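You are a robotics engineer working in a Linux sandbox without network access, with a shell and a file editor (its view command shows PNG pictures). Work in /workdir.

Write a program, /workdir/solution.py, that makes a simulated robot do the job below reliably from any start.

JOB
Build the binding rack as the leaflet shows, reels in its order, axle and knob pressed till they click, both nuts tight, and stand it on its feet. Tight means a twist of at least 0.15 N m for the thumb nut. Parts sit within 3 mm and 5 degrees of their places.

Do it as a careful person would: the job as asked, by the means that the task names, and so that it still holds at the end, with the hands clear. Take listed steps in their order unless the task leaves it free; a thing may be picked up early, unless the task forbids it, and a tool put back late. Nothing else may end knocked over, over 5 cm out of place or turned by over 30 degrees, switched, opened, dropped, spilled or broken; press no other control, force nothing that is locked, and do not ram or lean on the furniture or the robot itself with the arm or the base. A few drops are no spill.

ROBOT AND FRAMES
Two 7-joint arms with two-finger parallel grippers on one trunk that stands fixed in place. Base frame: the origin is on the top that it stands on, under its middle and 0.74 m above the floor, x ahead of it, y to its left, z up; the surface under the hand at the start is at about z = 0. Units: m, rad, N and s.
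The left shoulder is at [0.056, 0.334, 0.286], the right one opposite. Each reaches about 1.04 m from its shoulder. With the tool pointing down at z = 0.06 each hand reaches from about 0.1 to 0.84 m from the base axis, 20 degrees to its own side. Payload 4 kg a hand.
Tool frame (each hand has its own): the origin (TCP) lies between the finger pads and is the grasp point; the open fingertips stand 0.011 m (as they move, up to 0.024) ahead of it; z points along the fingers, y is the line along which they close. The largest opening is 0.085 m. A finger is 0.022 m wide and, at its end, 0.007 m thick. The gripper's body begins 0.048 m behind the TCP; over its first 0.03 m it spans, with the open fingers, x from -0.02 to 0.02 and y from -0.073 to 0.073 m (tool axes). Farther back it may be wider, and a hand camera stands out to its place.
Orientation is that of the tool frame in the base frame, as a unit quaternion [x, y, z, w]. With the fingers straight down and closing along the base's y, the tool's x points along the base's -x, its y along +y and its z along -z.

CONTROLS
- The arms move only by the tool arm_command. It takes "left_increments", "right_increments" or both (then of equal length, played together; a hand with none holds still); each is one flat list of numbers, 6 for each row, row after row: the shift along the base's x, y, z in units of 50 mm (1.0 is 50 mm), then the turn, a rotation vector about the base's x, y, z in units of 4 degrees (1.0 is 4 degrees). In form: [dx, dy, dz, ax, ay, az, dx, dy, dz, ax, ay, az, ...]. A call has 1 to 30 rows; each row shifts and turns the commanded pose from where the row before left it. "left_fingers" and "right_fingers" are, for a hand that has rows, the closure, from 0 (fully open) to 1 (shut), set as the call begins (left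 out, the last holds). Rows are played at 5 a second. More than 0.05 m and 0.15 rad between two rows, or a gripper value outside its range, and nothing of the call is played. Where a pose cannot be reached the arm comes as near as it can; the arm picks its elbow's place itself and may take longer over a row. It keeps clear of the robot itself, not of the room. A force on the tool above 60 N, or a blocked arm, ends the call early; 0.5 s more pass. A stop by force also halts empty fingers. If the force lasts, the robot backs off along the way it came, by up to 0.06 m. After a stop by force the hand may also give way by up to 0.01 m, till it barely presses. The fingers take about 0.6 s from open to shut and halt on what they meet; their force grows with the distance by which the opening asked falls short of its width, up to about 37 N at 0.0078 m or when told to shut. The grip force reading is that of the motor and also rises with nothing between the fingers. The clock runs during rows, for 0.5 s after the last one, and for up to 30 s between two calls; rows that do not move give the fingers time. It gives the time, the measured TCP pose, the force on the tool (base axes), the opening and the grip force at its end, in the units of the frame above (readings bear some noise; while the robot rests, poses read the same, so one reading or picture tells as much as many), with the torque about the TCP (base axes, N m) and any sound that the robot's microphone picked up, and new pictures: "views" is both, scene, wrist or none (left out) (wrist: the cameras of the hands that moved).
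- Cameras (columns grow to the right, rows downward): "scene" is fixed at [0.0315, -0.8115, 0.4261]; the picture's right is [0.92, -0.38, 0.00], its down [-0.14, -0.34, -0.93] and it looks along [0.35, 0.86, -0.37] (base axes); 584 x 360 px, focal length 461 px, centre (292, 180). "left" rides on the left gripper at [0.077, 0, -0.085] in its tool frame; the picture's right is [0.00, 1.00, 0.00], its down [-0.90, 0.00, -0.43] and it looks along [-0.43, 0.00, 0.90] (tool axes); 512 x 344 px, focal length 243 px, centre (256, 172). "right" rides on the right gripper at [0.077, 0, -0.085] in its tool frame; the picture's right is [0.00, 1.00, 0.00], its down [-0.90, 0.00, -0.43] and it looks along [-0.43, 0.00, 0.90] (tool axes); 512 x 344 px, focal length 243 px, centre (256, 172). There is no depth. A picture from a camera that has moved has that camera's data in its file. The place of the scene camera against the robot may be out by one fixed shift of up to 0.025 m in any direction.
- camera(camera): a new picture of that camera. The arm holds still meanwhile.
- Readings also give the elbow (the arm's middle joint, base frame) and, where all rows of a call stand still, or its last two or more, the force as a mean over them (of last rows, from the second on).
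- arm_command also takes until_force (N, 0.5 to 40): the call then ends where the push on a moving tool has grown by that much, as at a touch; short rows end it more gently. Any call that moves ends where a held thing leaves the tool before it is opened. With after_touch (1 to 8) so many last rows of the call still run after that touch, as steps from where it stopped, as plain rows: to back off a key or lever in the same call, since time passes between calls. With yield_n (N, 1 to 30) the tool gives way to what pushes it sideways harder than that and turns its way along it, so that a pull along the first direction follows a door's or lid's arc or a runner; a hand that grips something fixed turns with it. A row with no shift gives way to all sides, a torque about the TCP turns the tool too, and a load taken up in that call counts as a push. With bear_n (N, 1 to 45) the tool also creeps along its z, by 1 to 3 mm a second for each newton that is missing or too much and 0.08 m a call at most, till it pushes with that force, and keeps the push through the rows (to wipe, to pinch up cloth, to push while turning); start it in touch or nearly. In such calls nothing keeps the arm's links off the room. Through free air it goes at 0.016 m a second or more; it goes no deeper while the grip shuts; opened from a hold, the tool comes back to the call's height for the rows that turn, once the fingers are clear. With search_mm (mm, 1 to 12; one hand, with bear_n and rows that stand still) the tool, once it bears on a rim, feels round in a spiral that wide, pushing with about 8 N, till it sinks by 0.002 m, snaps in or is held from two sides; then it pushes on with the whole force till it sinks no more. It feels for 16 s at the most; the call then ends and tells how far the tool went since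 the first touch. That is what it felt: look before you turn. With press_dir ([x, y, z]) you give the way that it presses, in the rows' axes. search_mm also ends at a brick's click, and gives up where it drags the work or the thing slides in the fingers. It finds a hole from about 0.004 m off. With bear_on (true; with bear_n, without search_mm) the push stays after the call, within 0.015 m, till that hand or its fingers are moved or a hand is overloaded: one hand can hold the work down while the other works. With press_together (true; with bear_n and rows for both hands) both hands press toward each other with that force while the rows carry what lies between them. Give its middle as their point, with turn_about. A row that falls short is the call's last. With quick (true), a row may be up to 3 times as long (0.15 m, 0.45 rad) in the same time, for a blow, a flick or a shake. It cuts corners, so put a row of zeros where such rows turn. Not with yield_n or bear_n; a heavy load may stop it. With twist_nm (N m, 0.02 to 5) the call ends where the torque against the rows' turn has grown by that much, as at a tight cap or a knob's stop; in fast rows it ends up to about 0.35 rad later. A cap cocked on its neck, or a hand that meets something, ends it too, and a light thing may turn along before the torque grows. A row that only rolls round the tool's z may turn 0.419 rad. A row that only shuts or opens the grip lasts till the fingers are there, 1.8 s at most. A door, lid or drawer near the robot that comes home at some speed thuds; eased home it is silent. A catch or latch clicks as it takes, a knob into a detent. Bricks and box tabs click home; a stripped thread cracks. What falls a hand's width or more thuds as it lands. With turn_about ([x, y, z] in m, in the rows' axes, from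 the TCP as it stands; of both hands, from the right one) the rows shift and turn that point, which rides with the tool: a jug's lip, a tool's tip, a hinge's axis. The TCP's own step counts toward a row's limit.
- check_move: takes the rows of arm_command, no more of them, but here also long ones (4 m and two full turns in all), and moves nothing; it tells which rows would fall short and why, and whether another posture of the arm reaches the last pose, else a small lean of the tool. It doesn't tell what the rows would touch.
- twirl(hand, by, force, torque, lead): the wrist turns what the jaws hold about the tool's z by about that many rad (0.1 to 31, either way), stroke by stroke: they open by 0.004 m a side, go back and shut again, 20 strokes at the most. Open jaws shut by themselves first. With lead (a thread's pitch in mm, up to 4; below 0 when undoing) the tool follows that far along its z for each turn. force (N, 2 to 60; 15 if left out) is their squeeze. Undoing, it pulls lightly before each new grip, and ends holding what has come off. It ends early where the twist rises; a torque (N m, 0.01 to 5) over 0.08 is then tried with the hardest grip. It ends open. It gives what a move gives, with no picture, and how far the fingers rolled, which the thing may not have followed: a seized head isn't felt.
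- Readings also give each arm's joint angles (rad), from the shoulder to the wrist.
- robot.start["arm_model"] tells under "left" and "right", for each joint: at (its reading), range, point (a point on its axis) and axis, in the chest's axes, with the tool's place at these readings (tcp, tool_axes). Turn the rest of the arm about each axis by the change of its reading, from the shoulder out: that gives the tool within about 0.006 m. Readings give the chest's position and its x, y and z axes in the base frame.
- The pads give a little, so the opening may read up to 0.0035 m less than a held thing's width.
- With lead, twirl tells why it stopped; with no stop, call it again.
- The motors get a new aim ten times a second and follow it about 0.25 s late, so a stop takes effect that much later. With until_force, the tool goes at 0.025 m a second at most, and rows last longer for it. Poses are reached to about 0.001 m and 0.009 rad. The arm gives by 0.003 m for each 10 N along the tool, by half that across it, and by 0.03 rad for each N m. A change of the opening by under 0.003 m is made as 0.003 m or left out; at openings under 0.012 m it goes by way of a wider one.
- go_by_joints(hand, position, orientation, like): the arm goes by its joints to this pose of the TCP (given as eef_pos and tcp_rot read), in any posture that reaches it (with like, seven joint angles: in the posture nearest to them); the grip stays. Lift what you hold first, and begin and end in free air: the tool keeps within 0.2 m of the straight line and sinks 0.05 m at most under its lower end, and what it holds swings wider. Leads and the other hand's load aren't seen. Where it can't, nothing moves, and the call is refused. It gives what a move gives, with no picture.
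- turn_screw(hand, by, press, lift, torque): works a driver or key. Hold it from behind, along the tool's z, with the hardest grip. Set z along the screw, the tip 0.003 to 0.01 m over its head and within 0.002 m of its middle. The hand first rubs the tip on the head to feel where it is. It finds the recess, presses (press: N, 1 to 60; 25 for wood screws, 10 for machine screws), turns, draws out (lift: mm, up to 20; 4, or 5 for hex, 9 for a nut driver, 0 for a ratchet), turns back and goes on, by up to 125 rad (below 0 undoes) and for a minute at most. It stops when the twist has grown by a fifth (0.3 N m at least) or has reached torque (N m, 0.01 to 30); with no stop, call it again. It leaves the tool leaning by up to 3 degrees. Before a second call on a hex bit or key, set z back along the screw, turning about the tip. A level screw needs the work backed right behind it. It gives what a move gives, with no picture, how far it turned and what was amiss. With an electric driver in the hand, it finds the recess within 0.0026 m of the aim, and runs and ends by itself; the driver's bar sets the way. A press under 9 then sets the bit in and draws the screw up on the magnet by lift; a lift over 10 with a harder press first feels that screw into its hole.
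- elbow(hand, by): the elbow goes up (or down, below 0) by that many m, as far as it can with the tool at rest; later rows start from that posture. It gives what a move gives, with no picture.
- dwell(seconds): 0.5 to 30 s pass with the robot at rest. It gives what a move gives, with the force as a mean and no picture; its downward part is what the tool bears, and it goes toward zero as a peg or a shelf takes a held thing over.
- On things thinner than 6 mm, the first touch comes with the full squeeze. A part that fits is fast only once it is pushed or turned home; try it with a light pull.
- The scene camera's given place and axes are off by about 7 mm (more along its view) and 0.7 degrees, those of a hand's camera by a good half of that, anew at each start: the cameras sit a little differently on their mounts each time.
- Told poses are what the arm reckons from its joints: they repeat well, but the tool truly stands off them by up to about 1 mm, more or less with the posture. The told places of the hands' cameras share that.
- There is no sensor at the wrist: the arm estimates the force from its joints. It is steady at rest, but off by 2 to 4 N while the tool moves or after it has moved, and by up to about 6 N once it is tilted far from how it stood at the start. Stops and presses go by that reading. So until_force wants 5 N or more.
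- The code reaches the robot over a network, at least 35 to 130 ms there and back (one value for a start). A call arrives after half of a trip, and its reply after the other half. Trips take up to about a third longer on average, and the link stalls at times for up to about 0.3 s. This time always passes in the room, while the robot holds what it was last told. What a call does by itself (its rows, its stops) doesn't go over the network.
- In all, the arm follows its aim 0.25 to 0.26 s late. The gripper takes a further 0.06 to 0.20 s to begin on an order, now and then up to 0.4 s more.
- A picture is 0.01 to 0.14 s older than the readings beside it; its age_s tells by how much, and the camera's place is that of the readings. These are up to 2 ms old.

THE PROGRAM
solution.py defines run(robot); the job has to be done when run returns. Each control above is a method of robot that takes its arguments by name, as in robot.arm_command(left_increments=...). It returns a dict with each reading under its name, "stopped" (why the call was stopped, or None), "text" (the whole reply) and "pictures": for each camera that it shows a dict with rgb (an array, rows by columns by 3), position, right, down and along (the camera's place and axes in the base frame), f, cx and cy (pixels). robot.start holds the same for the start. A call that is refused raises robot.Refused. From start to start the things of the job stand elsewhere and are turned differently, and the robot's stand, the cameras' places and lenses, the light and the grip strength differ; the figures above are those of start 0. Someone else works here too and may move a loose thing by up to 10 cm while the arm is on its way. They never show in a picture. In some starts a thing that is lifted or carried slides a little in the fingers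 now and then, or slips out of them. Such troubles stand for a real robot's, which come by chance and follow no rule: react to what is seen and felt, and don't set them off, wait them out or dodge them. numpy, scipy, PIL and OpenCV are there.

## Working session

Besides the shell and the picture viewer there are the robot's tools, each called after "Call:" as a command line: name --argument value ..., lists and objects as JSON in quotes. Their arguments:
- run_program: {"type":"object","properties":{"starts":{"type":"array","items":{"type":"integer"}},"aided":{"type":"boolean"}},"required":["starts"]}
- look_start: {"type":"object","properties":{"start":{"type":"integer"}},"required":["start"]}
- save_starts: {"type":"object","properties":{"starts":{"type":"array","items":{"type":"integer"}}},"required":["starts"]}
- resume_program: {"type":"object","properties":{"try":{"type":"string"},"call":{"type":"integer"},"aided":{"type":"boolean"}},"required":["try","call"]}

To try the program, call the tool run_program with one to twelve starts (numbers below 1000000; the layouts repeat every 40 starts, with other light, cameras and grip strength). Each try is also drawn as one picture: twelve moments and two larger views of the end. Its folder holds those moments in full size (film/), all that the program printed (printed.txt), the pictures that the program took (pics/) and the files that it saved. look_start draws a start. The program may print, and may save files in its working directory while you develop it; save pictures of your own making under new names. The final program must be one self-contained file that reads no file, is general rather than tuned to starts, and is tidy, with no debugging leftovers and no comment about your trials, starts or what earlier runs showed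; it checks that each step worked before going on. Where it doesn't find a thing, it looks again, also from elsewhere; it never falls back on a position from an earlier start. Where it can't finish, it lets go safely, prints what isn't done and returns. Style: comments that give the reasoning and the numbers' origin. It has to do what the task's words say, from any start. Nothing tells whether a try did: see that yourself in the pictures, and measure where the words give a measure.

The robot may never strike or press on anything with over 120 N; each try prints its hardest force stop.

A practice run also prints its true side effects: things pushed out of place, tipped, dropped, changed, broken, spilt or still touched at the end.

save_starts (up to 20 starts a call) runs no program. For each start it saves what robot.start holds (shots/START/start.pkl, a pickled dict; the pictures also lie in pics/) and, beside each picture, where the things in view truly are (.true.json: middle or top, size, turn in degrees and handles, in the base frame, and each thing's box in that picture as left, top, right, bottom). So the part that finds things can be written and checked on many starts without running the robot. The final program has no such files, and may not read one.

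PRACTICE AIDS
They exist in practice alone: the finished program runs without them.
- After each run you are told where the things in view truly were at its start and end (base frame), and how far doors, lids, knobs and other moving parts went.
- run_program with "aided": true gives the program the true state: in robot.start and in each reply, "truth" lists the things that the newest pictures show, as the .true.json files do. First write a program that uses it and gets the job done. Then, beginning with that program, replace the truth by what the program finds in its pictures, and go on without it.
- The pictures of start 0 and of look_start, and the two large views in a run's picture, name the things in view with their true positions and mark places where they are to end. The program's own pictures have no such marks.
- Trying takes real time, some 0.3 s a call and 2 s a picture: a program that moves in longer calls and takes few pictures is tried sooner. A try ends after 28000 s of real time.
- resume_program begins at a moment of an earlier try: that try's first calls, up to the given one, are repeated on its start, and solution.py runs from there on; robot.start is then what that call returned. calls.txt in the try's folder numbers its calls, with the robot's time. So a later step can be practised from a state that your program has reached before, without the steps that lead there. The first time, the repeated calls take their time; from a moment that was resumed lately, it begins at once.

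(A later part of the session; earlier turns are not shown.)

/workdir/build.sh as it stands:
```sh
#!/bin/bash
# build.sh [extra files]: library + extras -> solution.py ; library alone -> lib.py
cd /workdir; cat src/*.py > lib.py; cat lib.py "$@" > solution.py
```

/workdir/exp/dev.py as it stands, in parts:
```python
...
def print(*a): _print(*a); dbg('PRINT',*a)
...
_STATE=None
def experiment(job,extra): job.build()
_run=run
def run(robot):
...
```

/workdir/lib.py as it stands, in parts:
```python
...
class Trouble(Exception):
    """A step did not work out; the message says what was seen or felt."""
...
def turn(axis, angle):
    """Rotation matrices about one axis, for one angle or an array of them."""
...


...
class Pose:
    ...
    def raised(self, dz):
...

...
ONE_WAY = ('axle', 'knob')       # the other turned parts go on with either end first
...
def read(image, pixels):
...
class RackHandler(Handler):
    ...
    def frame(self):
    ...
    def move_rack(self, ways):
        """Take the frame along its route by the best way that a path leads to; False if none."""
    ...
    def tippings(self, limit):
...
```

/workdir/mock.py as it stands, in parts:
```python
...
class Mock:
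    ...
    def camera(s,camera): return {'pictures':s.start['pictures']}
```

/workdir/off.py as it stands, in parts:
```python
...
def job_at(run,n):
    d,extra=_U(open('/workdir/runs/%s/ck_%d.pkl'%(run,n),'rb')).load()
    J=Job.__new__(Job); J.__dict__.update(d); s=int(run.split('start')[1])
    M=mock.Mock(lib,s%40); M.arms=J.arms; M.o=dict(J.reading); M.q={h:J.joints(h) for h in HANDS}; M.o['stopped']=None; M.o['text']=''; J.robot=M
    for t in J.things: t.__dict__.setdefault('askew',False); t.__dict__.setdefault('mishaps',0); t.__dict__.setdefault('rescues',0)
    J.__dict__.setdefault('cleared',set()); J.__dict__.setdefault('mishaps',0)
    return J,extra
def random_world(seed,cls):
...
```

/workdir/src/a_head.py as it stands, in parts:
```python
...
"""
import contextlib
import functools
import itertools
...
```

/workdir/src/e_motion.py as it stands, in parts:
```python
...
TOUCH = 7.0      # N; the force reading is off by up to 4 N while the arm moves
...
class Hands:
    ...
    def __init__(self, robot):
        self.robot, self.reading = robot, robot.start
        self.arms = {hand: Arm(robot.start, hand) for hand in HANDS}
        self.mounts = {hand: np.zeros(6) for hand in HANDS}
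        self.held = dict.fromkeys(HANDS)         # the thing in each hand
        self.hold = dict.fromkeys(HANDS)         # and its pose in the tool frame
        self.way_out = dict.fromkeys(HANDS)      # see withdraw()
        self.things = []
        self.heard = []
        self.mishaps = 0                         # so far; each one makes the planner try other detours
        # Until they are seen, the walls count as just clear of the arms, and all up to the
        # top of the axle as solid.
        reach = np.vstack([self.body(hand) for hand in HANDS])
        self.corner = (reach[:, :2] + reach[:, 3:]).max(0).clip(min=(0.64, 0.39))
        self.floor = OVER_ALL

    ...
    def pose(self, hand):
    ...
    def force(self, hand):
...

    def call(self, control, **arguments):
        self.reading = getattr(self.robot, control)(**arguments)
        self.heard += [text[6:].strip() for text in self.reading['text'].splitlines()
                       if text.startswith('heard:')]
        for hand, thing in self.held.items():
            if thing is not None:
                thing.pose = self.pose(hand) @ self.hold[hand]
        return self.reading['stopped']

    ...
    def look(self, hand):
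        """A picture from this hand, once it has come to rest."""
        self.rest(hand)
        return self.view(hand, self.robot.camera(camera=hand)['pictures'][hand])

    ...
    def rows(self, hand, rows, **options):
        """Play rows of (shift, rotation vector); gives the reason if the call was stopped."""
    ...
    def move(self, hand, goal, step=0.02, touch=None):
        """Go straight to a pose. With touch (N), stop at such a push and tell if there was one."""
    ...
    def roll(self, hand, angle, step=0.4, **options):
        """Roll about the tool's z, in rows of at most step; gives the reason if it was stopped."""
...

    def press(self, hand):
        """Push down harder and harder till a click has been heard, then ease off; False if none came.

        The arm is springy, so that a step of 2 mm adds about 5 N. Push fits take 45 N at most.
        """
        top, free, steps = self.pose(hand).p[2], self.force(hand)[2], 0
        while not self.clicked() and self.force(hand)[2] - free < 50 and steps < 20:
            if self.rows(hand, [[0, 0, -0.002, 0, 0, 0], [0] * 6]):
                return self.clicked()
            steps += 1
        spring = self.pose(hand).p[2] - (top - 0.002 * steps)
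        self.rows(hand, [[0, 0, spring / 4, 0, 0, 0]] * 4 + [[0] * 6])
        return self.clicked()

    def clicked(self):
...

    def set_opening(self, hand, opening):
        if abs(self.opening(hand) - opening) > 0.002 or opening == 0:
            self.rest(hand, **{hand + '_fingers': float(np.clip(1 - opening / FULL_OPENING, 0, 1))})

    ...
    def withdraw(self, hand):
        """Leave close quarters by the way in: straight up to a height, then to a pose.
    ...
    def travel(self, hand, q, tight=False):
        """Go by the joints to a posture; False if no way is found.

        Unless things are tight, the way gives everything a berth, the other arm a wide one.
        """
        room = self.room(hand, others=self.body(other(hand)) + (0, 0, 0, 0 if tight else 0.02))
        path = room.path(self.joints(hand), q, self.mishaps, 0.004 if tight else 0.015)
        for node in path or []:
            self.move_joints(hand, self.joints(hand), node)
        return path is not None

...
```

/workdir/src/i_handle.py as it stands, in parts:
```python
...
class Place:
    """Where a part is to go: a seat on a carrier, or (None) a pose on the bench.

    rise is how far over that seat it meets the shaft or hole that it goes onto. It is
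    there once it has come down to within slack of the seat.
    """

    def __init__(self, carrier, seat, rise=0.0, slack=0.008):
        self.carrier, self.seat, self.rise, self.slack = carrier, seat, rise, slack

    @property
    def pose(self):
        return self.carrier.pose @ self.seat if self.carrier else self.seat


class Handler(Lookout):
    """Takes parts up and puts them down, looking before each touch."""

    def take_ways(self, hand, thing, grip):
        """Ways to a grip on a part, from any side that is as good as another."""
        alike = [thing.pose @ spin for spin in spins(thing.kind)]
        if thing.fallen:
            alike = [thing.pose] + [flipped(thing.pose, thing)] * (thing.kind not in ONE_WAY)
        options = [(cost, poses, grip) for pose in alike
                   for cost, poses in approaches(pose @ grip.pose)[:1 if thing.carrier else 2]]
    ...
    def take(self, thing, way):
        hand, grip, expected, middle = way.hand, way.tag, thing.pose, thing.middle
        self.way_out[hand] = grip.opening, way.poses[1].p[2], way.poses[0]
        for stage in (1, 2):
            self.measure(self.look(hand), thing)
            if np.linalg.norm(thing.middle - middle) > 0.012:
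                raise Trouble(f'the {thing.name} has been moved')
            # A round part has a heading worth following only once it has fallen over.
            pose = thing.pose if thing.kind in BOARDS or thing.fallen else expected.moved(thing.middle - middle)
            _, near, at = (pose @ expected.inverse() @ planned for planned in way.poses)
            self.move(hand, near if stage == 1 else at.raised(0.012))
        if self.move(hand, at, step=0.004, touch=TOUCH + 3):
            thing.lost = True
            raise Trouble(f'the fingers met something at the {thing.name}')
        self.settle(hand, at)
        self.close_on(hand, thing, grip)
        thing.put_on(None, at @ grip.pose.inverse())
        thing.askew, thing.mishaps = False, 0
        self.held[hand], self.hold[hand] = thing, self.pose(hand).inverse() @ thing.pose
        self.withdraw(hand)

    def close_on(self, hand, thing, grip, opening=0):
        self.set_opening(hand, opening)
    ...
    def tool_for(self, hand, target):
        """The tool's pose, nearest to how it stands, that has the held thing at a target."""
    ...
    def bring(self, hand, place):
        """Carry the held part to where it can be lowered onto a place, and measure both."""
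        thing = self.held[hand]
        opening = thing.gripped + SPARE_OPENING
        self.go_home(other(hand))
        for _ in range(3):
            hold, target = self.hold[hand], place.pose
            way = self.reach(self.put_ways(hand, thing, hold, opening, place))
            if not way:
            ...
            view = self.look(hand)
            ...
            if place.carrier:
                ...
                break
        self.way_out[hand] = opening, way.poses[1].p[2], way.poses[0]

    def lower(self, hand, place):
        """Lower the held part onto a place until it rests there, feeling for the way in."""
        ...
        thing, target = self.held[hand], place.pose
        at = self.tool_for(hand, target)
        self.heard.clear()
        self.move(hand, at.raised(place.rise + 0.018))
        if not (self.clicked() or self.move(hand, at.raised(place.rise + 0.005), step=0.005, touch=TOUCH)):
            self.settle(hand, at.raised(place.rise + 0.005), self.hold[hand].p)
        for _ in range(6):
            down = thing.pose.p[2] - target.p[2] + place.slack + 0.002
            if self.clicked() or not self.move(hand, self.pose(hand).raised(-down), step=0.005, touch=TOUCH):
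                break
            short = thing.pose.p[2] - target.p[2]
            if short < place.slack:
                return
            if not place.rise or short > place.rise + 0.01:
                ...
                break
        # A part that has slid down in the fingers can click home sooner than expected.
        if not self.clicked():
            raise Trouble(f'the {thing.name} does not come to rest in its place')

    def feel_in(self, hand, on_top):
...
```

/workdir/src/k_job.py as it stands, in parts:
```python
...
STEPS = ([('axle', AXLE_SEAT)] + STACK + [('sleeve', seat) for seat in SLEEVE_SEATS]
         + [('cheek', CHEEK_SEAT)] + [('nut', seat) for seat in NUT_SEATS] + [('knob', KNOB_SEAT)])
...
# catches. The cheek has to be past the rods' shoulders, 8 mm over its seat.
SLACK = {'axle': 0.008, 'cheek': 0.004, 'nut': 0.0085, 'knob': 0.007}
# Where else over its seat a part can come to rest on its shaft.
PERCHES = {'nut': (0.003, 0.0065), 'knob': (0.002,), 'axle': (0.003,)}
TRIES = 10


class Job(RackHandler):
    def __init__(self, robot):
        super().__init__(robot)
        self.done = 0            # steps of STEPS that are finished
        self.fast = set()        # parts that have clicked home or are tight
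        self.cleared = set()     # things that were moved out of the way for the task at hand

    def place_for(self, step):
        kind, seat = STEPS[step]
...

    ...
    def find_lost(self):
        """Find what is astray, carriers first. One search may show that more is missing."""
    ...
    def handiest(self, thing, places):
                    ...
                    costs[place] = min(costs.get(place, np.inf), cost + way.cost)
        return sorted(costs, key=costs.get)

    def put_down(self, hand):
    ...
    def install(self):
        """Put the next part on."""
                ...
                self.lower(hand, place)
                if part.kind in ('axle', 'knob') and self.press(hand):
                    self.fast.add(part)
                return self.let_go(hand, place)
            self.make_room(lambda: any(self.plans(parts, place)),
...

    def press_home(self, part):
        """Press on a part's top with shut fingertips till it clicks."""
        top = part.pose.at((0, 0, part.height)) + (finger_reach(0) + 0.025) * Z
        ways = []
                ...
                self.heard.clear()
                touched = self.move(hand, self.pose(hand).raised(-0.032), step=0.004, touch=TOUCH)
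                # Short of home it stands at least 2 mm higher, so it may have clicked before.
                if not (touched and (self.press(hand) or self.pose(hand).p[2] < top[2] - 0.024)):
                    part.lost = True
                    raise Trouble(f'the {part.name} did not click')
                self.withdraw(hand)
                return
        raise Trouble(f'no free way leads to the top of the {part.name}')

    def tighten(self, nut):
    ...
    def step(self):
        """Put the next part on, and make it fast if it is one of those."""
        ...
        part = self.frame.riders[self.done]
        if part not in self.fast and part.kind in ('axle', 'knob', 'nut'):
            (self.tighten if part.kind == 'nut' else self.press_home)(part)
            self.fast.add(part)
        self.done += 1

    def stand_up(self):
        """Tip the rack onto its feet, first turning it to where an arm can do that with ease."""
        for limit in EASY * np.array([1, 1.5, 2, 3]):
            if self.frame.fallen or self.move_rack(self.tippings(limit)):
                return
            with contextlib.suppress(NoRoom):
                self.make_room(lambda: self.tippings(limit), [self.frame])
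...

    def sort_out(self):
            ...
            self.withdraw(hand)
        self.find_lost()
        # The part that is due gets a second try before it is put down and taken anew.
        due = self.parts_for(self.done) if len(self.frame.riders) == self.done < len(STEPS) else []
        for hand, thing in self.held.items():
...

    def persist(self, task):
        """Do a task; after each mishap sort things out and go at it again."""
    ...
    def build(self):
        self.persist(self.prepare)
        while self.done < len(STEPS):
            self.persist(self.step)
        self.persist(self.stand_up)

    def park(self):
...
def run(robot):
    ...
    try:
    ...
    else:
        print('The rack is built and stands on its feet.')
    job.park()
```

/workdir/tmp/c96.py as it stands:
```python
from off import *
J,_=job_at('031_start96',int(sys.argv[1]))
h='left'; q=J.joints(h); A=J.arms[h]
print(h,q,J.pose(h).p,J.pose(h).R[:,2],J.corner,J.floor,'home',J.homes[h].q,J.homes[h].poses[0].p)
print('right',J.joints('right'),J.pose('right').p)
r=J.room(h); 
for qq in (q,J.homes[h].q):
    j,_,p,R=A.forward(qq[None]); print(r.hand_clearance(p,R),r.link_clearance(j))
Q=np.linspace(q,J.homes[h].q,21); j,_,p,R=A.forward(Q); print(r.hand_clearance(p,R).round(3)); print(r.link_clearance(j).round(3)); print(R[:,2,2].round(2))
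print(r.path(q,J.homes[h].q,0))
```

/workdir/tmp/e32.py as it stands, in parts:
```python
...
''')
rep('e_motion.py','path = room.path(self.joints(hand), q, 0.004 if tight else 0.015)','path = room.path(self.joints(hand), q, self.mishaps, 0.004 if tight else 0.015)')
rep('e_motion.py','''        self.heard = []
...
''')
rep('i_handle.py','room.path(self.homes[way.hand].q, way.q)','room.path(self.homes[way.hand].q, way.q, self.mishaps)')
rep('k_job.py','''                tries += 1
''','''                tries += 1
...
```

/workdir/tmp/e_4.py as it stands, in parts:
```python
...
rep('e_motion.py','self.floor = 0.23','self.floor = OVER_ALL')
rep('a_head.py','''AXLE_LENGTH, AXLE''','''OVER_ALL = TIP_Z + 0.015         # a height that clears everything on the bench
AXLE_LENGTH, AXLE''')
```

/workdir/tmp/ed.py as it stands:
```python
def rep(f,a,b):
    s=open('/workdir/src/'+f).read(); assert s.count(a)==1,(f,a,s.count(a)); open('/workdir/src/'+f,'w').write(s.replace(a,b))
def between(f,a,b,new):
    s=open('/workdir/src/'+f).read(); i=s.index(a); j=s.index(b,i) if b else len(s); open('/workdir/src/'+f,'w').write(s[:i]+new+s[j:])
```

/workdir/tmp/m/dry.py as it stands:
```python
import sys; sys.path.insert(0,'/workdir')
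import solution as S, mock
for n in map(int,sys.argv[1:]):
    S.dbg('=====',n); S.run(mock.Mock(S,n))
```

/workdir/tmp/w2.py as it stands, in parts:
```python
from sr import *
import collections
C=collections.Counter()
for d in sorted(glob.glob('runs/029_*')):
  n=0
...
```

View /workdir/tmp/a.png

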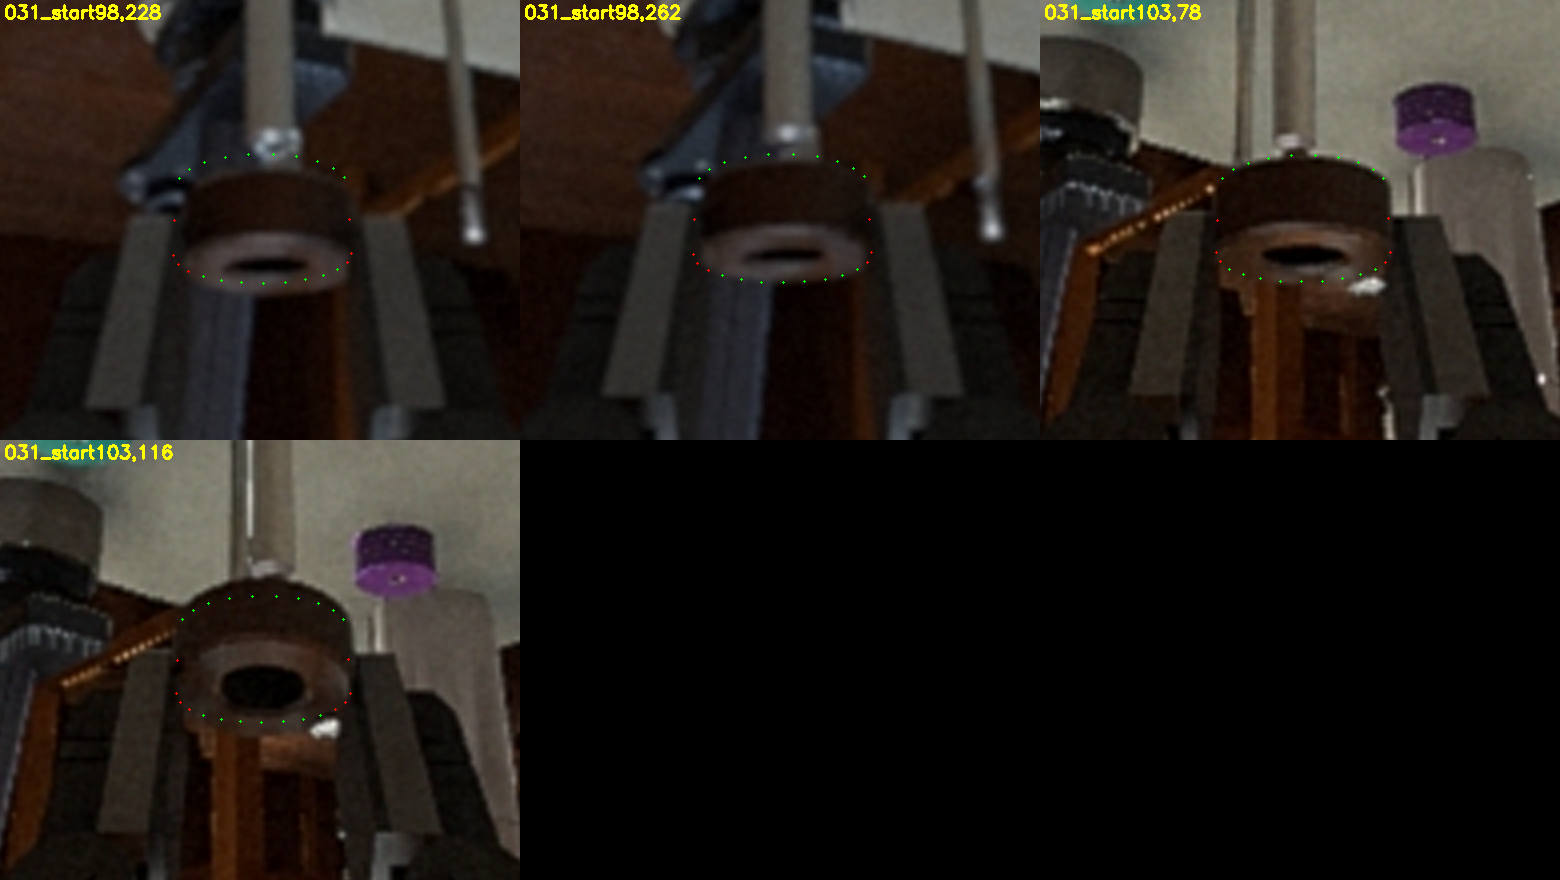

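```bash
cd /workdir/tmp && cat > e33.py <<'E'
from ed import *
rep('e_motion.py','0.004 if tight else 0.015','0.001 if tight else 0.015')
rep('i_handle.py','''        self.way_out[hand] = opening, way.poses[1].p[2], way.poses[0]

    def lower''','''        # The axle reaches so far up between the fingers that they have to rise more to be clear of it.
        self.way_out[hand] = opening, way.poses[1].p[2], way.poses[0].raised(0.035 * (thing.kind == 'axle'))

    def lower''')
rep('i_handle.py','''            if self.clicked() or not self.move(hand, self.pose(hand).raised(-down), step=0.005, touch=TOUCH):
                break
            short = thing.pose.p[2] - target.p[2]
            if short < place.slack:
''','''            touched = self.clicked() or self.move(hand, self.pose(hand).raised(-down), step=0.005, touch=TOUCH)
            short = thing.pose.p[2] - target.p[2]
            if not touched and short < 0.001 - place.slack:
                break
            # A part that has slid down in the fingers can click home sooner than expected.
            if short < place.slack or self.clicked():
''')
rep('i_handle.py','''        # A part that has slid down in the fingers can click home sooner than expected.
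        if not self.clicked():
            raise Trouble(f'the {thing.name} does not come to rest in its place')
''','''        raise Trouble(f'the {thing.name} does not come to rest in its place')
''')
rep('k_job.py',"'nut': 0.0085","'nut': 0.0102")
E
python e33.py; cd ..; ./build.sh exp/dev.py; sed -i 's/q,0))/q,0,0.001))/' tmp/c96.py; ./py tmp/c96.py 58 | tail -1; s=106; L=$(grep -n "frame is no longer" runs/031_start$s/dev.txt | head -1 | cut -d: -f1); sed -n "$((L-8)),$((L+20))p" runs/031_start$s/dev.txt | grep -v ckpt | cut -c1-190; for d in runs/031_*; do grep "measure v.* frame" $d/dev.txt | tail -1 | cut -c1-160; done
```

```text
[array([ 0.6206,  0.3859, -0.0565,  1.5621,  0.0236,  1.195 ,  0.9083]), array([-0.787 , -0.1412,  0.0031,  1.5294,  0.0005,  1.7533,  0.0048])]
    OFF v669 binding reel [0.234, -0.024, 0.161] tilt 0 nearest purple reel [  5. -10.   1.]  
    OFF v669 spacer ring [0.233, -0.023, 0.022] tilt 0 nearest spacer [  6. -11.  -0.]  
    OFF v669 rail sleeve [0.199, 0.06, 0.145] tilt 0 nearest sleeve [ -9. -18.  -1.]  
    OFF v669 rail sleeve [0.199, 0.06, 0.058] tilt 0 nearest sleeve [ -9. -18.  -1.]  
    OFF v669 end cheek [0.24, 0.009, 0.195] tilt 0 nearest cheek [  0. -10.  -0.]  
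    OFF v669 reel axle [0.234, -0.023, 0.108] tilt 0 nearest axle [  5. -11.   0.]  
    measure_hold v[669] nut None 17/1.00 17/1.00 17/1.00 17/1.00 17/1.00 17/1.00 19/0.05 19/0.16 17/1.00 19/0.16 19/0.16 19/0.16 17/1.00 17/1.00 17/1.00 moved [-0.2 -0.5  0.2] turn [-0.2  0.
    measure v669 frame LOST 298/0.24 306/0.43 312/0.40 moved [0. 0. 0.] turn [0. 0. 0.] est-true [ -0.5 -10.3   0.5] tilt 0 dyaw 9.3
PRINT Mishap: the frame is no longer where it was
== find frame [ 0.2389 -0.0342 -0.    ] 2
  670 t1087 r2190 arm_c r 15  [0.1907 0.0416 0.3101] F [ 0.  -0.9 -1.2] w 0.026  
  671 t1090 r2192 go_by r   [ 0.3772 -0.2451  0.3887] F [-1.2 -0.3 -0.3] w 0.026 dq 0.13 
  672 t1092 r2196 go_by r   [ 0.2364 -0.5071  0.45  ] F [1.8 0.2 0.1] w 0.026 dq 0.05 
  673 t1093 r2197 arm_c l 1 {'left_fingers': 0.0} [0.3011 0.3945 0.45  ] F [ 1.8 -0.9 -2.7] w 0.0852  
  674 t1097 r2201 go_by l   [ 0.3447 -0.0021  0.3139] F [ 3.5  1.7 -0.4] w 0.0852 dq 0.04 
    OFF v676 rack frame [0.241, 0.009, 0.107] tilt 0 nearest frame [ -1. -10.   0.]  lost
    OFF v676 spacer ring [0.233, -0.023, 0.062] tilt 0 nearest spacer [  6. -11.  -0.]  
    OFF v676 binding reel [0.233, -0.023, 0.042] tilt 0 nearest red reel [  6. -11.  -0.]  
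    OFF v676 spacer ring [0.234, -0.024, 0.141] tilt 0 nearest spacer [  5. -10.   1.]  
    OFF v676 binding reel [0.234, -0.023, 0.082] tilt 0 nearest yellow reel [  5. -11.  -0.]  
    OFF v676 spacer ring [0.234, -0.024, 0.102] tilt 0 nearest spacer [  5. -10.  -0.]  
    OFF v676 binding reel [0.234, -0.024, 0.122] tilt 0 nearest teal reel [  5. -10.  -0.]  
    OFF v676 spacer ring [0.234, -0.024, 0.181] tilt 0 nearest spacer [  5. -10.   1.]  
    OFF v676 binding reel [0.234, -0.024, 0.161] tilt 0 nearest purple reel [  5. -10.   1.]  
    OFF v676 spacer ring [0.233, -0.023, 0.022] tilt 0 nearest spacer [  6. -11.  -0.]  
    OFF v676 rail sleeve [0.199, 0.06, 0.145] tilt 0 nearest sleeve [ -9. -18.  -1.]  
    OFF v676 rail sleeve [0.199, 0.06, 0.058] tilt 0 nearest sleeve [ -9. -18.  -1.]  
    OFF v676 end cheek [0.24, 0.009, 0.195] tilt 0 nearest cheek [  0. -10.  -0.]  
    OFF v676 reel axle [0.234, -0.023, 0.108] tilt 0 nearest axle [  5. -11.   0.]  
    measure v846 frame True 493/0.66 494/0.66 493/0.66 moved [ 1.6 -0.4  0. ] turn [-0. -0.  0.] est-true [ 0.8 -0.2  0. ] tilt 90 dyaw -0.6
    measure v862 frame True 513/0.63 514/0.63 514/0.63 moved [0.7 0.  0. ] turn [ 0.  -0.   0.3] est-true [-0.5 -0.9  0. ] tilt 90 dyaw 0.6
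    measure v889 frame True 467/0.62 466/0.61 466/0.61 moved [ 1.8 -2.7 -0. ] turn [ 0.  -0.  -1.1] est-true [-1.3 -1.2  0. ] tilt 90 dyaw -0.0
    measure v889 frame True 460/0.58 460/0.58 460/0.58 moved [0.4 1.2 0. ] turn [ 0.  -0.   0.4] est-true [-0.6 -1.2  0. ] tilt 90 dyaw -0.3
    measure v963 frame True 484/0.57 483/0.58 484/0.57 moved [0.2 0.4 0. ] turn [ 0.  -0.   0.1] est-true [ 0.2 -0.3  0. ] tilt 90 dyaw 0.4
    measure v886 frame True 478/0.51 478/0.52 477/0.51 moved [ 1.1 -0.6  0. ] turn [ 0. -0.  0.] est-true [ 0.  -0.8  0. ] tilt 90 dyaw -0.1
    measure v904 frame True 284/0.77 285/0.78 284/0.78 moved [-0.  -0.2  0. ] turn [-0.  -0.   0.1] est-true [-1.1  0.5  0. ] tilt 90 dyaw -0.4
    measure v833 frame True 491/0.64 491/0.64 491/0.64 moved [-0.6  0.4  0. ] turn [0.  0.  0.2] est-true [ 0.3 -0.9  0. ] tilt 90 dyaw 0.3
    measure v42 frame True 102/0.96 102/0.96 102/0.96 moved [ 0.1  0.9 -0. ] turn [ 0.  -0.   0.1] est-true [0.8 1.7 0.5] tilt 0 dyaw 0.2
    measure v834 frame True 483/0.66 482/0.66 482/0.67 moved [ 0.7 -0.9  0. ] turn [-0.  -0.  -0.7] est-true [-0.3  1.3  0. ] tilt 90 dyaw 0.6
    measure v1172 frame True 361/0.57 362/0.57 361/0.57 moved [-1.   0.1  0. ] turn [0.  0.  1.1] est-true [ 1.  -1.3  0. ] tilt 90 dyaw 0.1
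    measure v877 frame True 488/0.64 488/0.65 488/0.64 moved [ 0.8 -1.   0. ] turn [ 0.  -0.  -0.5] est-true [-2.2 -1.9  0. ] tilt 90 dyaw -0.4
```

```bash
cd /workdir && cat runs/03[01]_*/dev.txt runs/02[5-9]_*/dev.txt | grep -o "heard: [a-z, ]*" | sort | uniq -c; grep -E "== (bring|take|find)|find ->|ckpt.*step 0" runs/030_start65/dev.txt | head -32 | cut -c1-150
```

```text
      1 heard: pop
     71 heard: snap
    110 heard: thud
      6 heard: thud, thud
## ckpt 25 step 0
== take axle [0.4631 0.3152 0.004 ] left lean 0 side -47 cost 0.09
== bring left axle frame [ 0.3879 -0.0125  0.002 ] [0. 0. 1.]
== find axle [0.4695 0.2042 0.1319] 0
    find -> [0.6074 0.146  0.0109] tilt 90 ASKEW None est-true [-1.6 -3.   2.9] tilt 90 cpu 16
== find spacer [ 0.5807  0.1669 -0.    ] 1
    find -> [0.6057 0.1854 0.005 ] tilt 0  None est-true [-0.3 -0.6 -0. ] tilt 0 cpu 2
== find axle [0.5514 0.2382 0.0116] 0
    find -> [0.6074 0.1462 0.0109] tilt 90 ASKEW None est-true [-1.6 -2.8  2.9] tilt 90 cpu 14
== take axle [0.552  0.2371 0.0115] left lean -18 side -59 cost 0.70
== bring left axle None [ 0.1467 -0.0078  0.0132] [ 0.5 -0.9 -0. ]
== find axle [ 0.1467 -0.0078  0.0132] 0
    find -> [ 0.198  -0.102   0.0071] tilt 91  None est-true [-3.  -3.   0.1] tilt 91 cpu 11
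## ckpt 170 step 0
== take axle [ 0.1446 -0.0099  0.0092] left lean 0 side -60 cost 1.16
== bring left axle None [ 0.1468 -0.0078  0.0132] [ 0.5 -0.9 -0. ]
== find axle [ 0.1468 -0.0078  0.0132] 0
    find -> [ 0.1975 -0.1021  0.0071] tilt 91  None est-true [-3.5 -2.1  0.1] tilt 91 cpu 11
== take axle [ 0.1444 -0.0098  0.0092] left lean 0 side -60 cost 1.11
== bring left axle None [ 0.1468 -0.0078  0.0132] [ 0.5 -0.9 -0. ]
== find axle [ 0.1468 -0.0078  0.0132] 0
    find -> [ 0.1976 -0.1028  0.0071] tilt 91  None est-true [-3.4 -2.8  0.1] tilt 91 cpu 11
== take axle [ 0.1443 -0.0106  0.0092] right lean 18 side 120 cost 1.45
== bring right axle None [ 0.1468 -0.0078  0.0132] [ 0.5 -0.9 -0. ]
== find axle [ 0.1468 -0.0078  0.0132] 0
    find -> [ 0.1973 -0.1015  0.0071] tilt 91  None est-true [-2.7 -2.5  0.1] tilt 91 cpu 10
== take axle [ 0.1443 -0.0092  0.0092] right lean 18 side 120 cost 1.13
== bring right axle None [ 0.1468 -0.0078  0.0132] [ 0.5 -0.9 -0. ]
== find axle [ 0.1468 -0.0078  0.0132] 0
    find -> [ 0.2035 -0.0974  0.0069] tilt 91  None est-true [ 3.5  1.6 -0.1] tilt 91 cpu 11
== take axle [ 0.1515 -0.0045  0.009 ] right lean 48 side 119 cost 2.47
== bring right axle frame [ 0.3882 -0.0132  0.002 ] [0. 0. 1.]
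```

```bash
cd /workdir && grep -l "heard: pop" runs/*/dev.txt; cd tmp && cat > e34.py <<'E'
from ed import *
rep('k_job.py','''        return sorted(costs, key=costs.get)
''','''        # If it has been laid down before to no avail, the next best place gets its turn.
        return np.roll(sorted(costs, key=costs.get), min(0, 1 - thing.rescues))
''')
E
python e34.py; cd ..; ./build.sh exp/dev.py; STEPS=0,10 timeout 400 ./py tmp/t7.py 7 2>&1 | tail -4 | cut -c1-200
```

```text
runs/031_start102/dev.txt
7 10 sleeve 0 OK sl:l48/1.3 cpu 1
7 10 sleeve 90 OK ROOM(sleeve RESCUE( sl:l0/2.2 found-fallen True) 10s) sl:l38/0.9 cpu 11
7 10 sleeve 180 OK sl:l48/1.3 cpu 1
7 10 sleeve 270 OK ROOM(sleeve RESCUE( sl:l0/2.2 found-fallen True) 10s) sl:l38/0.9 cpu 12
```

```bash
cd /workdir && s=102; L=$(grep -n "heard: pop" runs/031_start$s/dev.txt | head -1 | cut -d: -f1); sed -n "$((L-26)),$((L+16))p" runs/031_start$s/dev.txt | grep -v "ckpt\|OFF" | sed -E 's/ r[0-9]+ arm_c//; s/\["stopped in row ([0-9]+).*/STOP \1/; s/( [0-9]+\/[01]\.[0-9]+){12} moved/ moved/' | cut -c1-170; grep -n "heard" runs/031_start$s/dev.txt | cut -c1-150
```

```text
  817 t1364 r3113 go_by l   [0.2882 0.2869 0.2826] F [ 0.8 -0.9  0.3] w 0.0259 dq 0.03 
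    measure_hold v[819] knob None 18/1.00 18/1.00 18/1.00 moved [ 0.3  0.2 -0.2] turn [ 0.  -0.1 -0. ] 
    measure v819 frame True 274/0.66 274/0.66 274/0.66 moved [0.2 0.2 0. ] turn [ 0.  -0.   0.1] est-true [-0.3 -0.1  0.5] tilt 0 dyaw 0.1
  820 t1366 l 3  [0.2879 0.2871 0.2622] F [0.3 0.9 2.5] w 0.0259  
  821 t1368 l 5 {'until_force': 7.0} [0.2882 0.2873 0.2496] F [-0.2  1.8  2. ] w 0.0259  
  822 t1369 l 3  [0.2883 0.2872 0.2497] F [0.5 0.6 0.8] w 0.0259  
  824 t1372 l 8 {'until_force': 7.0} [0.2883 0.2868 0.2422] F [0.9 0.5 0.5] w 0.0259  STOP 4
== feel_in SHORT knob [0.2884 0.2869 0.2125] True
  825 t1373 l 6  [0.2865 0.2871 0.2398] F [2.  2.  1.2] w 0.0259  
    feel_in -> True [0.2866 0.2873 0.2101] cpu 0
  826 t1375 l 6 {'until_force': 7.0} [0.2866 0.2872 0.2367] F [0.9 0.1 2. ] w 0.0259  STOP 3
    lower -> knob off seat [-1.4  0.3  5. ] cpu 1
  827 t1376 l 2  [0.2867 0.2872 0.2366] F [-0.2  0.3  7.4] w 0.0259  
  828 t1377 l 2  [0.2869 0.2872 0.2365] F [-1.7  1.  12. ] w 0.0259  
  829 t1378 l 2  [0.2868 0.2871 0.2364] F [-3.3  2.8 16.7] w 0.0259  
  830 t1379 l 2  [0.2869 0.287  0.2335] F [-3.7  3.5 13.6] w 0.0255  
  831 t1380 l 2  [0.2869 0.287  0.2334] F [-4.   3.7 16.4] w 0.0255  
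  832 t1381 l 2  [0.2871 0.287  0.2333] F [-5.   4.2 21.3] w 0.0255  
  833 t1382 l 2  [0.2878 0.287  0.233 ] F [-6.   5.  26.1] w 0.0255  
  834 t1383 l 2  [0.2876 0.2872 0.232 ] F [-5.5  3.6 27.4] w 0.0255  
  835 t1384 l 2  [0.2878 0.2871 0.2295] F [-3.9  2.4 26.3] w 0.0252  
  836 t1385 l 2  [0.2881 0.2872 0.2282] F [-4.4  2.  30.2] w 0.0252  
  837 t1386 l 2  [0.2883 0.287  0.2274] F [-3.9  3.1 33.3] w 0.0248  
  838 t1387 l 2  [0.2887 0.2869 0.2264] F [-4.4  3.2 36.6] w 0.0252  
  839 t1388 l 2  [0.2888 0.2869 0.2263] F [-5.2  3.  39.9] w 0.0252  
  840 t1389 l 2  [0.2888 0.2872 0.2252] F [-5.2  4.3 42.3] w 0.0252  ['heard: snap']
  841 t1390 l 5  [0.2872 0.2867 0.2266] F [ 2.6 -0.4  2.7] w 0.0252  ['heard: pop']
  842 t1391 l 1 {'left_fingers': 0.53} [0.2861 0.2865 0.2252] F [1.9 0.4 0.7] w 0.0396  
  843 t1393 l 6  [0.2861 0.2869 0.2624] F [ 1.3  0.1 -0.4] w 0.0396  
  844 t1395 l 4  [0.2891 0.287  0.2832] F [0.2 0.9 1.3] w 0.0396  
== make_room ['frame']
  845 t1400 l 1 {'left_fingers': 0.32} [0.2891 0.287  0.2829] F [0.1 1.  1.4] w 0.0577  
  846 t1403 r3353 go_by l   [0.2894 0.2934 0.3189] F [0.6 2.4 0.5] w 0.0577 dq 0.03 
== reach_round left lean 20 [ 0.     -0.0311  0.2152] cost 0.18 route 7 frame [0.288  0.2871 0.    ] yaw -13
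    measure v848 frame True 415/0.74 415/0.74 415/0.75 moved [-1.6 -0.6  0. ] turn [ 0.  -0.   1.5] est-true [0.  0.3 0.5] tilt 0 dyaw 0.6
  849 t1406 l 5  [0.2838 0.2755 0.2713] F [1.  1.  3.2] w 0.0577  
  850 t1410 l 14 {'until_force': 10.0} [0.2786 0.2569 0.2152] F [ 0.8 -0.9  1.4] w 0.0577  
  851 t1411 l 3  [0.2792 0.2563 0.215 ] F [ 0.  -0.6  0.6] w 0.0577  
  853 t1413 l 1 {'left_fingers': 1.0} [0.2794 0.2564 0.2151] F [ 0.  -0.8  1.2] w 0.044  
  854 t1414 l 3  [0.2794 0.2551 0.2194] F [ 1.   1.5 -4.3] w 0.044  
  855 t1417 l 13  [0.3016 0.1511 0.2234] F [ 0.7  0.1 -4.3] w 0.044  
  856 t1421 l 13  [0.325  0.0516 0.2211] F [ 0.9  0.3 -4.4] w 0.044  
69:  75 t158 r189 arm_c l 2  [0.2828 0.2835 0.1694] F [-1.   2.4 21.7] w 0.01  ['heard: snap']
209:  212 t387 r427 arm_c l 7  [ 0.3861 -0.1044  0.1577] F [1.8 3.1 0.5] w 0.0  ['heard: thud', 'stopped in row 7 (left hand): the held thing left the
816:  840 t1389 r3295 arm_c l 2  [0.2888 0.2872 0.2252] F [-5.2  4.3 42.3] w 0.0252  ['heard: snap']
817:  841 t1390 r3314 arm_c l 5  [0.2872 0.2867 0.2266] F [ 2.6 -0.4  2.7] w 0.0252  ['heard: pop']
```

```bash
cd /workdir/tmp && cat > e35.py <<'E'
from ed import *
rep('a_head.py','import contextlib\n','import collections\nimport contextlib\n')
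rep('e_motion.py','''        self.heard = []
''','''        self.heard = collections.Counter()       # how often each sound has come
''')
between('e_motion.py','    def call(self, control','        for hand, thing in self.held.items():','''    @property
    def clicks(self):
        """How many push fits are home. Each snaps as it goes in, and pops if it comes out again."""
        return self.heard['snap'] + self.heard['click'] - self.heard['pop']

    def listen(self, reply):
        for text in reply['text'].splitlines():
            if text.startswith('heard:'):
                self.heard.update(text[6:].replace(',', ' ').split())
        return reply

    def call(self, control, **arguments):
        self.reading = self.listen(getattr(self.robot, control)(**arguments))
''')
rep('e_motion.py',"self.robot.camera(camera=hand)['pictures']","self.listen(self.robot.camera(camera=hand))['pictures']")
between('e_motion.py','    def press(self','    def set_opening','''    def press(self, hand, clicks, most=50):
        """Push down harder and harder, up to a force, till so many push fits are home; then ease off.

        The arm is springy, so that a step of 2 mm adds about 5 N. Push fits take 45 N at most.
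        """
        top, free, steps = self.pose(hand).p[2], self.force(hand)[2], 0
        while self.clicks < clicks and self.force(hand)[2] - free < most and steps < 20:
            if self.rows(hand, [[0, 0, -0.002, 0, 0, 0], [0] * 6]):
                return
            steps += 1
        spring = self.pose(hand).p[2] - (top - 0.002 * steps)
        self.rows(hand, [[0, 0, spring / 4, 0, 0, 0]] * 4 + [[0] * 6])

''')
rep('i_handle.py','''        at = self.tool_for(hand, target)
        self.heard.clear()
''','''        at, clicks = self.tool_for(hand, target), self.clicks
''')
rep('i_handle.py','if not (self.clicked() or','if not (self.clicks > clicks or')
rep('i_handle.py','touched = self.clicked() or','touched = self.clicks > clicks or')
rep('i_handle.py','or self.clicked():','or self.clicks > clicks:')
rep('i_handle.py','''        self.heard.clear()
        self.withdraw(hand)
        if 'thud' in self.heard:
''','''        thuds = self.heard['thud']
        self.withdraw(hand)
        if self.heard['thud'] > thuds:
''')
rep('k_job.py','''        self.fast = set()        # parts that have clicked home or are tight
''','''        self.tight = set()       # the nuts that are
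''')
rep('k_job.py','''    def place_for(self''','''    @property
    def push_fits(self):
        return [part for part in self.frame.riders if part.kind in PRESS_IN_GRIP]

    def place_for(self''')
rep('k_job.py','''TRIES = 10
''','''# How hard a push fit is pressed while it is held. At about 27 N it slides between the pads,
# and then the palm pushes the axle on; the knob is better finished with the fingertips.
PRESS_IN_GRIP = {'axle': 50, 'knob': 27}
TRIES = 10
''')
rep('k_job.py','''                if part.kind in ('axle', 'knob') and self.press(hand):
                    self.fast.add(part)
''','''                if part.kind in PRESS_IN_GRIP:
                    self.press(hand, len(self.push_fits) + 1, PRESS_IN_GRIP[part.kind])
''')
rep('k_job.py','''    def press_home(self, part):
        """Press on a part's top with shut fingertips till it clicks."""
''','''    def press_home(self):
        """If a push fit has not clicked, or has come out again, press on the topmost one with shut fingertips."""
        wanted, part = len(self.push_fits), self.push_fits[-1]
        if self.clicks >= wanted:
            return
''')
between('k_job.py','''                self.heard.clear()
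''','''                self.withdraw(hand)
                return
''','''                touched = self.move(hand, self.pose(hand).raised(-0.032), step=0.004, touch=TOUCH)
                if touched:
                    self.press(hand, wanted)
                # Short of home it stands at least 2 mm higher. If it is down, its click went unheard.
                if self.clicks < wanted and not (touched and self.pose(hand).p[2] < top[2] - 0.024):
                    part.lost = True
                    raise Trouble(f'the {part.name} did not click')
                self.heard['snap'] += wanted - self.clicks
''')
between('k_job.py','''        if part not in self.fast and''','''        self.done += 1''','''        if part.kind == 'nut' and part not in self.tight:
            self.tighten(part)
            self.tight.add(part)
        self.press_home()
''')
rep('k_job.py','''            if self.frame.fallen or self.move_rack(self.tippings(limit)):
                return
''','''            if self.frame.fallen:
                return
            self.press_home()
            if self.move_rack(self.tippings(limit)):
                return
''')
rep('k_job.py','''        print('The rack is built and stands on its feet.')
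''','''        print('The rack is built and stands on its feet.' if job.clicks >= len(job.push_fits) else
              'The rack stands on its feet. Not done: the knob or the axle has come out again.')
''')
E
python e35.py; cd ..; grep -n "heard\|clicked\|\.fast" src/*.py | cut -c1-150; sed -n '/def press_home/,/def tighten/p;/def step/,/def sort_out/p' src/k_job.py; grep -n "ckpt.*lower 17\|ckpt.*step 17" runs/031_start102/dev.txt; grep -n "heard\|snap\|def camera" -A1 mock.py | head -20
```

```text
src/e_motion.py:23:        self.heard = collections.Counter()       # how often each sound has come
src/e_motion.py:51:        return self.heard['snap'] + self.heard['click'] - self.heard['pop']
src/e_motion.py:55:            if text.startswith('heard:'):
src/e_motion.py:56:                self.heard.update(text[6:].replace(',', ' ').split())
src/i_handle.py:288:        thuds = self.heard['thud']
src/i_handle.py:290:        if self.heard['thud'] > thuds:
src/k_job.py:225:        """If a push fit has not clicked, or has come out again, press on the topmost one with shut fingertips."""
src/k_job.py:246:                # Short of home it stands at least 2 mm higher. If it is down, its click went unheard.
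src/k_job.py:250:                self.heard['snap'] += wanted - self.clicks
    def press_home(self):
        """If a push fit has not clicked, or has come out again, press on the topmost one with shut fingertips."""
        wanted, part = len(self.push_fits), self.push_fits[-1]
        if self.clicks >= wanted:
            return
        top = part.pose.at((0, 0, part.height)) + (finger_reach(0) + 0.025) * Z
        ways = []
        for hand in HANDS:
            poses = [Pose(top, tool_axes(side)) for side in np.radians(np.arange(0, 360, 30))]
            ways += self.ways(hand, [(0, [pose.raised(0.03), pose.raised(-0.025)], None) for pose in poses],
                              opening=0.0, mate=self.frame, others=self.at_home(other(hand)))
        for way in sorted(ways, key=lambda way: way.cost)[:6]:
            hand = way.hand
            self.go_home(other(hand))
            if self.reach([way]):
                self.measure(self.look(hand), self.frame)
                self.set_opening(hand, 0)
                self.way_out[hand] = 0, way.poses[0].p[2], way.poses[0]
                self.settle(hand, Pose(flat(part.pose.p) + top[2] * Z, way.poses[0].R))
                touched = self.move(hand, self.pose(hand).raised(-0.032), step=0.004, touch=TOUCH)
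                if touched:
                    self.press(hand, wanted)
                # Short of home it stands at least 2 mm higher. If it is down, its click went unheard.
                if self.clicks < wanted and not (touched and self.pose(hand).p[2] < top[2] - 0.024):
                    part.lost = True
                    raise Trouble(f'the {part.name} did not click')
                self.heard['snap'] += wanted - self.clicks
                self.withdraw(hand)
                return
        raise Trouble(f'no free way leads to the top of the {part.name}')

    def tighten(self, nut):
    def step(self):
        """Put the next part on, and make it fast if it is one of those."""
        self.install()
        part = self.frame.riders[self.done]
        if part.kind == 'nut' and part not in self.tight:
            self.tighten(part)
            self.tight.add(part)
        self.press_home()
        self.done += 1

    def stand_up(self):
        """Tip the rack onto its feet, first turning it to where an arm can do that with ease."""
        for limit in EASY * np.array([1, 1.5, 2, 3]):
            if self.frame.fallen:
                return
            self.press_home()
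            if self.move_rack(self.tippings(limit)):
                return
            with contextlib.suppress(NoRoom):
                self.make_room(lambda: self.tippings(limit), [self.frame])
        raise Trouble('the hands find no room to stand the rack up')

    def sort_out(self):
763:## ckpt 797 step 17
783:## ckpt 813 lower 17
26:    def camera(s,camera): return {'pictures':s.start['pictures']}
```

```bash
cd /workdir/tmp && cat > e36.py <<'E'
from ed import *
between('k_job.py','    def step(self):','    def stand_up','''    def step(self):
        """Put the next part on, and make it fast if it is one of those. The last step stands the rack up."""
        if self.done == len(STEPS):
            self.stand_up()
        else:
            self.install()
            part = self.frame.riders[self.done]
            if part.kind == 'nut' and part not in self.tight:
                self.tighten(part)
                self.tight.add(part)
            self.press_home()
        self.done += 1

''')
rep('k_job.py','''        while self.done < len(STEPS):
            self.persist(self.step)
        self.persist(self.stand_up)
''','''        while self.done <= len(STEPS):
            self.persist(self.step)
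''')
rep('k_job.py','''        self.find_lost()
        # The part''','''        self.find_lost()
        self.done = min(self.done, len(self.frame.riders))
        # The part''')
rep('k_job.py',"# steps of STEPS that are finished","# how many steps are finished")
rep('k_job.py',"# the nuts that are\n","# the nuts that have been tightened\n")
E
python e36.py; cd ..; python - <<'E'
s=open('exp/dev.py').read()
s=s.replace("            experiment(job,extra)\n        else","""            if isinstance(job.heard,list): job.heard=collections.Counter(snap=sum(t.kind in ONE_WAY for t in job.fast)); job.tight=job.fast
            experiment(job,extra)
        else""")
open('exp/dev.py','w').write(s)
s=open('off.py').read()
s=s.replace("    return J,extra","    if isinstance(J.heard,list): J.heard=collections.Counter(snap=sum(t.kind in ONE_WAY for t in J.fast)); J.tight=J.fast\n    return J,extra")
open('off.py','w').write(s)
s=open('mock.py').read()
s=s.replace("return {'pictures':s.start['pictures']}","return {'pictures':s.start['pictures'],'text':''}")
open('mock.py','w').write(s)
E
cat tmp/dry.py | head -50 | cut -c1-200
cat > exp/k50.py <<'E'
PRESS_IN_GRIP['knob']=50
def experiment(job,extra): job.persist(job.step); print(job.heard)
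E
./resume.sh 031_start102 813 exp/k50.py
```

```text
from off import *
import sys
class Dry(Job):
    log=[]
    def look(s,h): return None
    def measure(s,v,t): return True
    def measure_hold(s,v,h): pass
    def call(s,c,**k):
        s.reading=getattr(s.robot,c)(**k)
        for h,t in s.held.items():
            if t is not None: t.pose=s.pose(h)@s.hold[h]
        return None
    def close_on(s,h,t,g,o=0): s.set_opening(h,g.width); t.gripped=g.width
    def move(s,h,goal,step=0.02,touch=None):
        if touch and s.held[h] is not None and s.held[h].kind=='frame': goal=goal.raised(0.004)
        super().move(h,goal,step); 
        q=s.joints(h)
        if not s.arms[h].within(q*0.98): s.log.append('LIMIT %s'%q.round(2))
        return False
    def lower(s,h,pl):
        s.bring(h,pl); s.move(h,s.tool_for(h,pl.pose).raised(pl.rise+0.018)); s.move(h,s.tool_for(h,pl.pose))
    def find(s,t,pl=()): t.pose=t.pose.raised(-0.004); t.lost=t.askew=False; s.log.append('found%s'%('-fallen'*int(t.fallen)))
    def rescue(s,t): s.log.append('RESCUE('); r=super().rescue(t); s.log.append('%s)'%r); return r
    def press(s,h): return True
    def press_home(s,p): pass
    def turn_tight(s,h,n,at,stroke,hold): s.log.append('turn %s %.1f'%(h[0],stroke))
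    def take(s,t,w): s.log.append('%s:%s%.0f/%.1f'%(t.kind[:2],w.hand[0],np.degrees(w.tag.lean),w.cost)); super().take(t,w)
    def reach_round(s,w): s.log.append('RACK:%s%.0f/%.1f[%d]@%.2f,%.2f,%.0f'%(w.hand[0],np.degrees(w.tag.lean),w.cost,len(w.poses),*s.frame.pose.p[:2],np.degrees(s.frame.pose.yaw))); super().reach_rou
    def make_room(s,w,th):
        c=time.process_time(); s.log.append('ROOM(%s'%th[0].name)
        try: super().make_room(w,th)
        finally: s.log.append('%.0fs)'%(time.process_time()-c))
    def persist(s,task):
        s.cleared.clear(); s.sort_out(); task()
if __name__=='__main__':
  for s in map(int,sys.argv[1:]):
    J=world(s,Dry); J.log=[]; c=time.process_time()
    try: J.build(); r='OK'
    except Trouble as e: r='FAIL %s'%e
    print(s,r,'cpu %.0f t %.0f'%(time.process_time()-c,J.reading['t']),' '.join(J.log),flush=True)
```

Call:
resume_program --try "031_start102" --call 813 --aided true

```text
start 102: the program ran to its end; ended at 1464 s after 77 calls; force stops 0; side effects: none; picture: runs/032_start102/film.png
truly, at the start (base frame, m): rack frame middle [0.249, 0.266, 0.107], turned -36.0 degrees; spacer ring middle [0.425, -0.104, 0.005], turned 49.0 degrees; binding reel middle [0.445, -0.444, 0.015], turned -39.0 degrees; spacer ring middle [0.3, -0.096, 0.005], turned 67.0 degrees; binding reel middle [0.197, -0.378, 0.015], turned -9.0 degrees; spacer ring middle [0.257, -0.251, 0.005], turned -172.0 degrees; binding reel middle [0.027, -0.207, 0.015], turned -87.0 degrees; spacer ring middle [0.386, 0.101, 0.005], turned -61.0 degrees; binding reel middle [0.109, -0.045, 0.015], turned 179.0 degrees; spacer ring middle [0.303, -0.428, 0.005], turned 56.0 degrees; rail sleeve middle [0.425, 0.332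, 0.06], turned -77.0 degrees; rail sleeve middle [0.436, 0.284, 0.06], turned -77.0 degrees; rail sleeve middle [0.447, 0.235, 0.06], turned -77.0 degrees; rail sleeve middle [0.458, 0.186, 0.06], turned -77.0 degrees; end cheek middle [0.253, 0.062, 0.007], turned -157.0 degrees; reel axle middle [0.413, 0.384, 0.11], turned -77.0 degrees
truly, at the end (base frame, m): 
Mishap: the frame is no longer where it was
Counter({'snap': 2})
```

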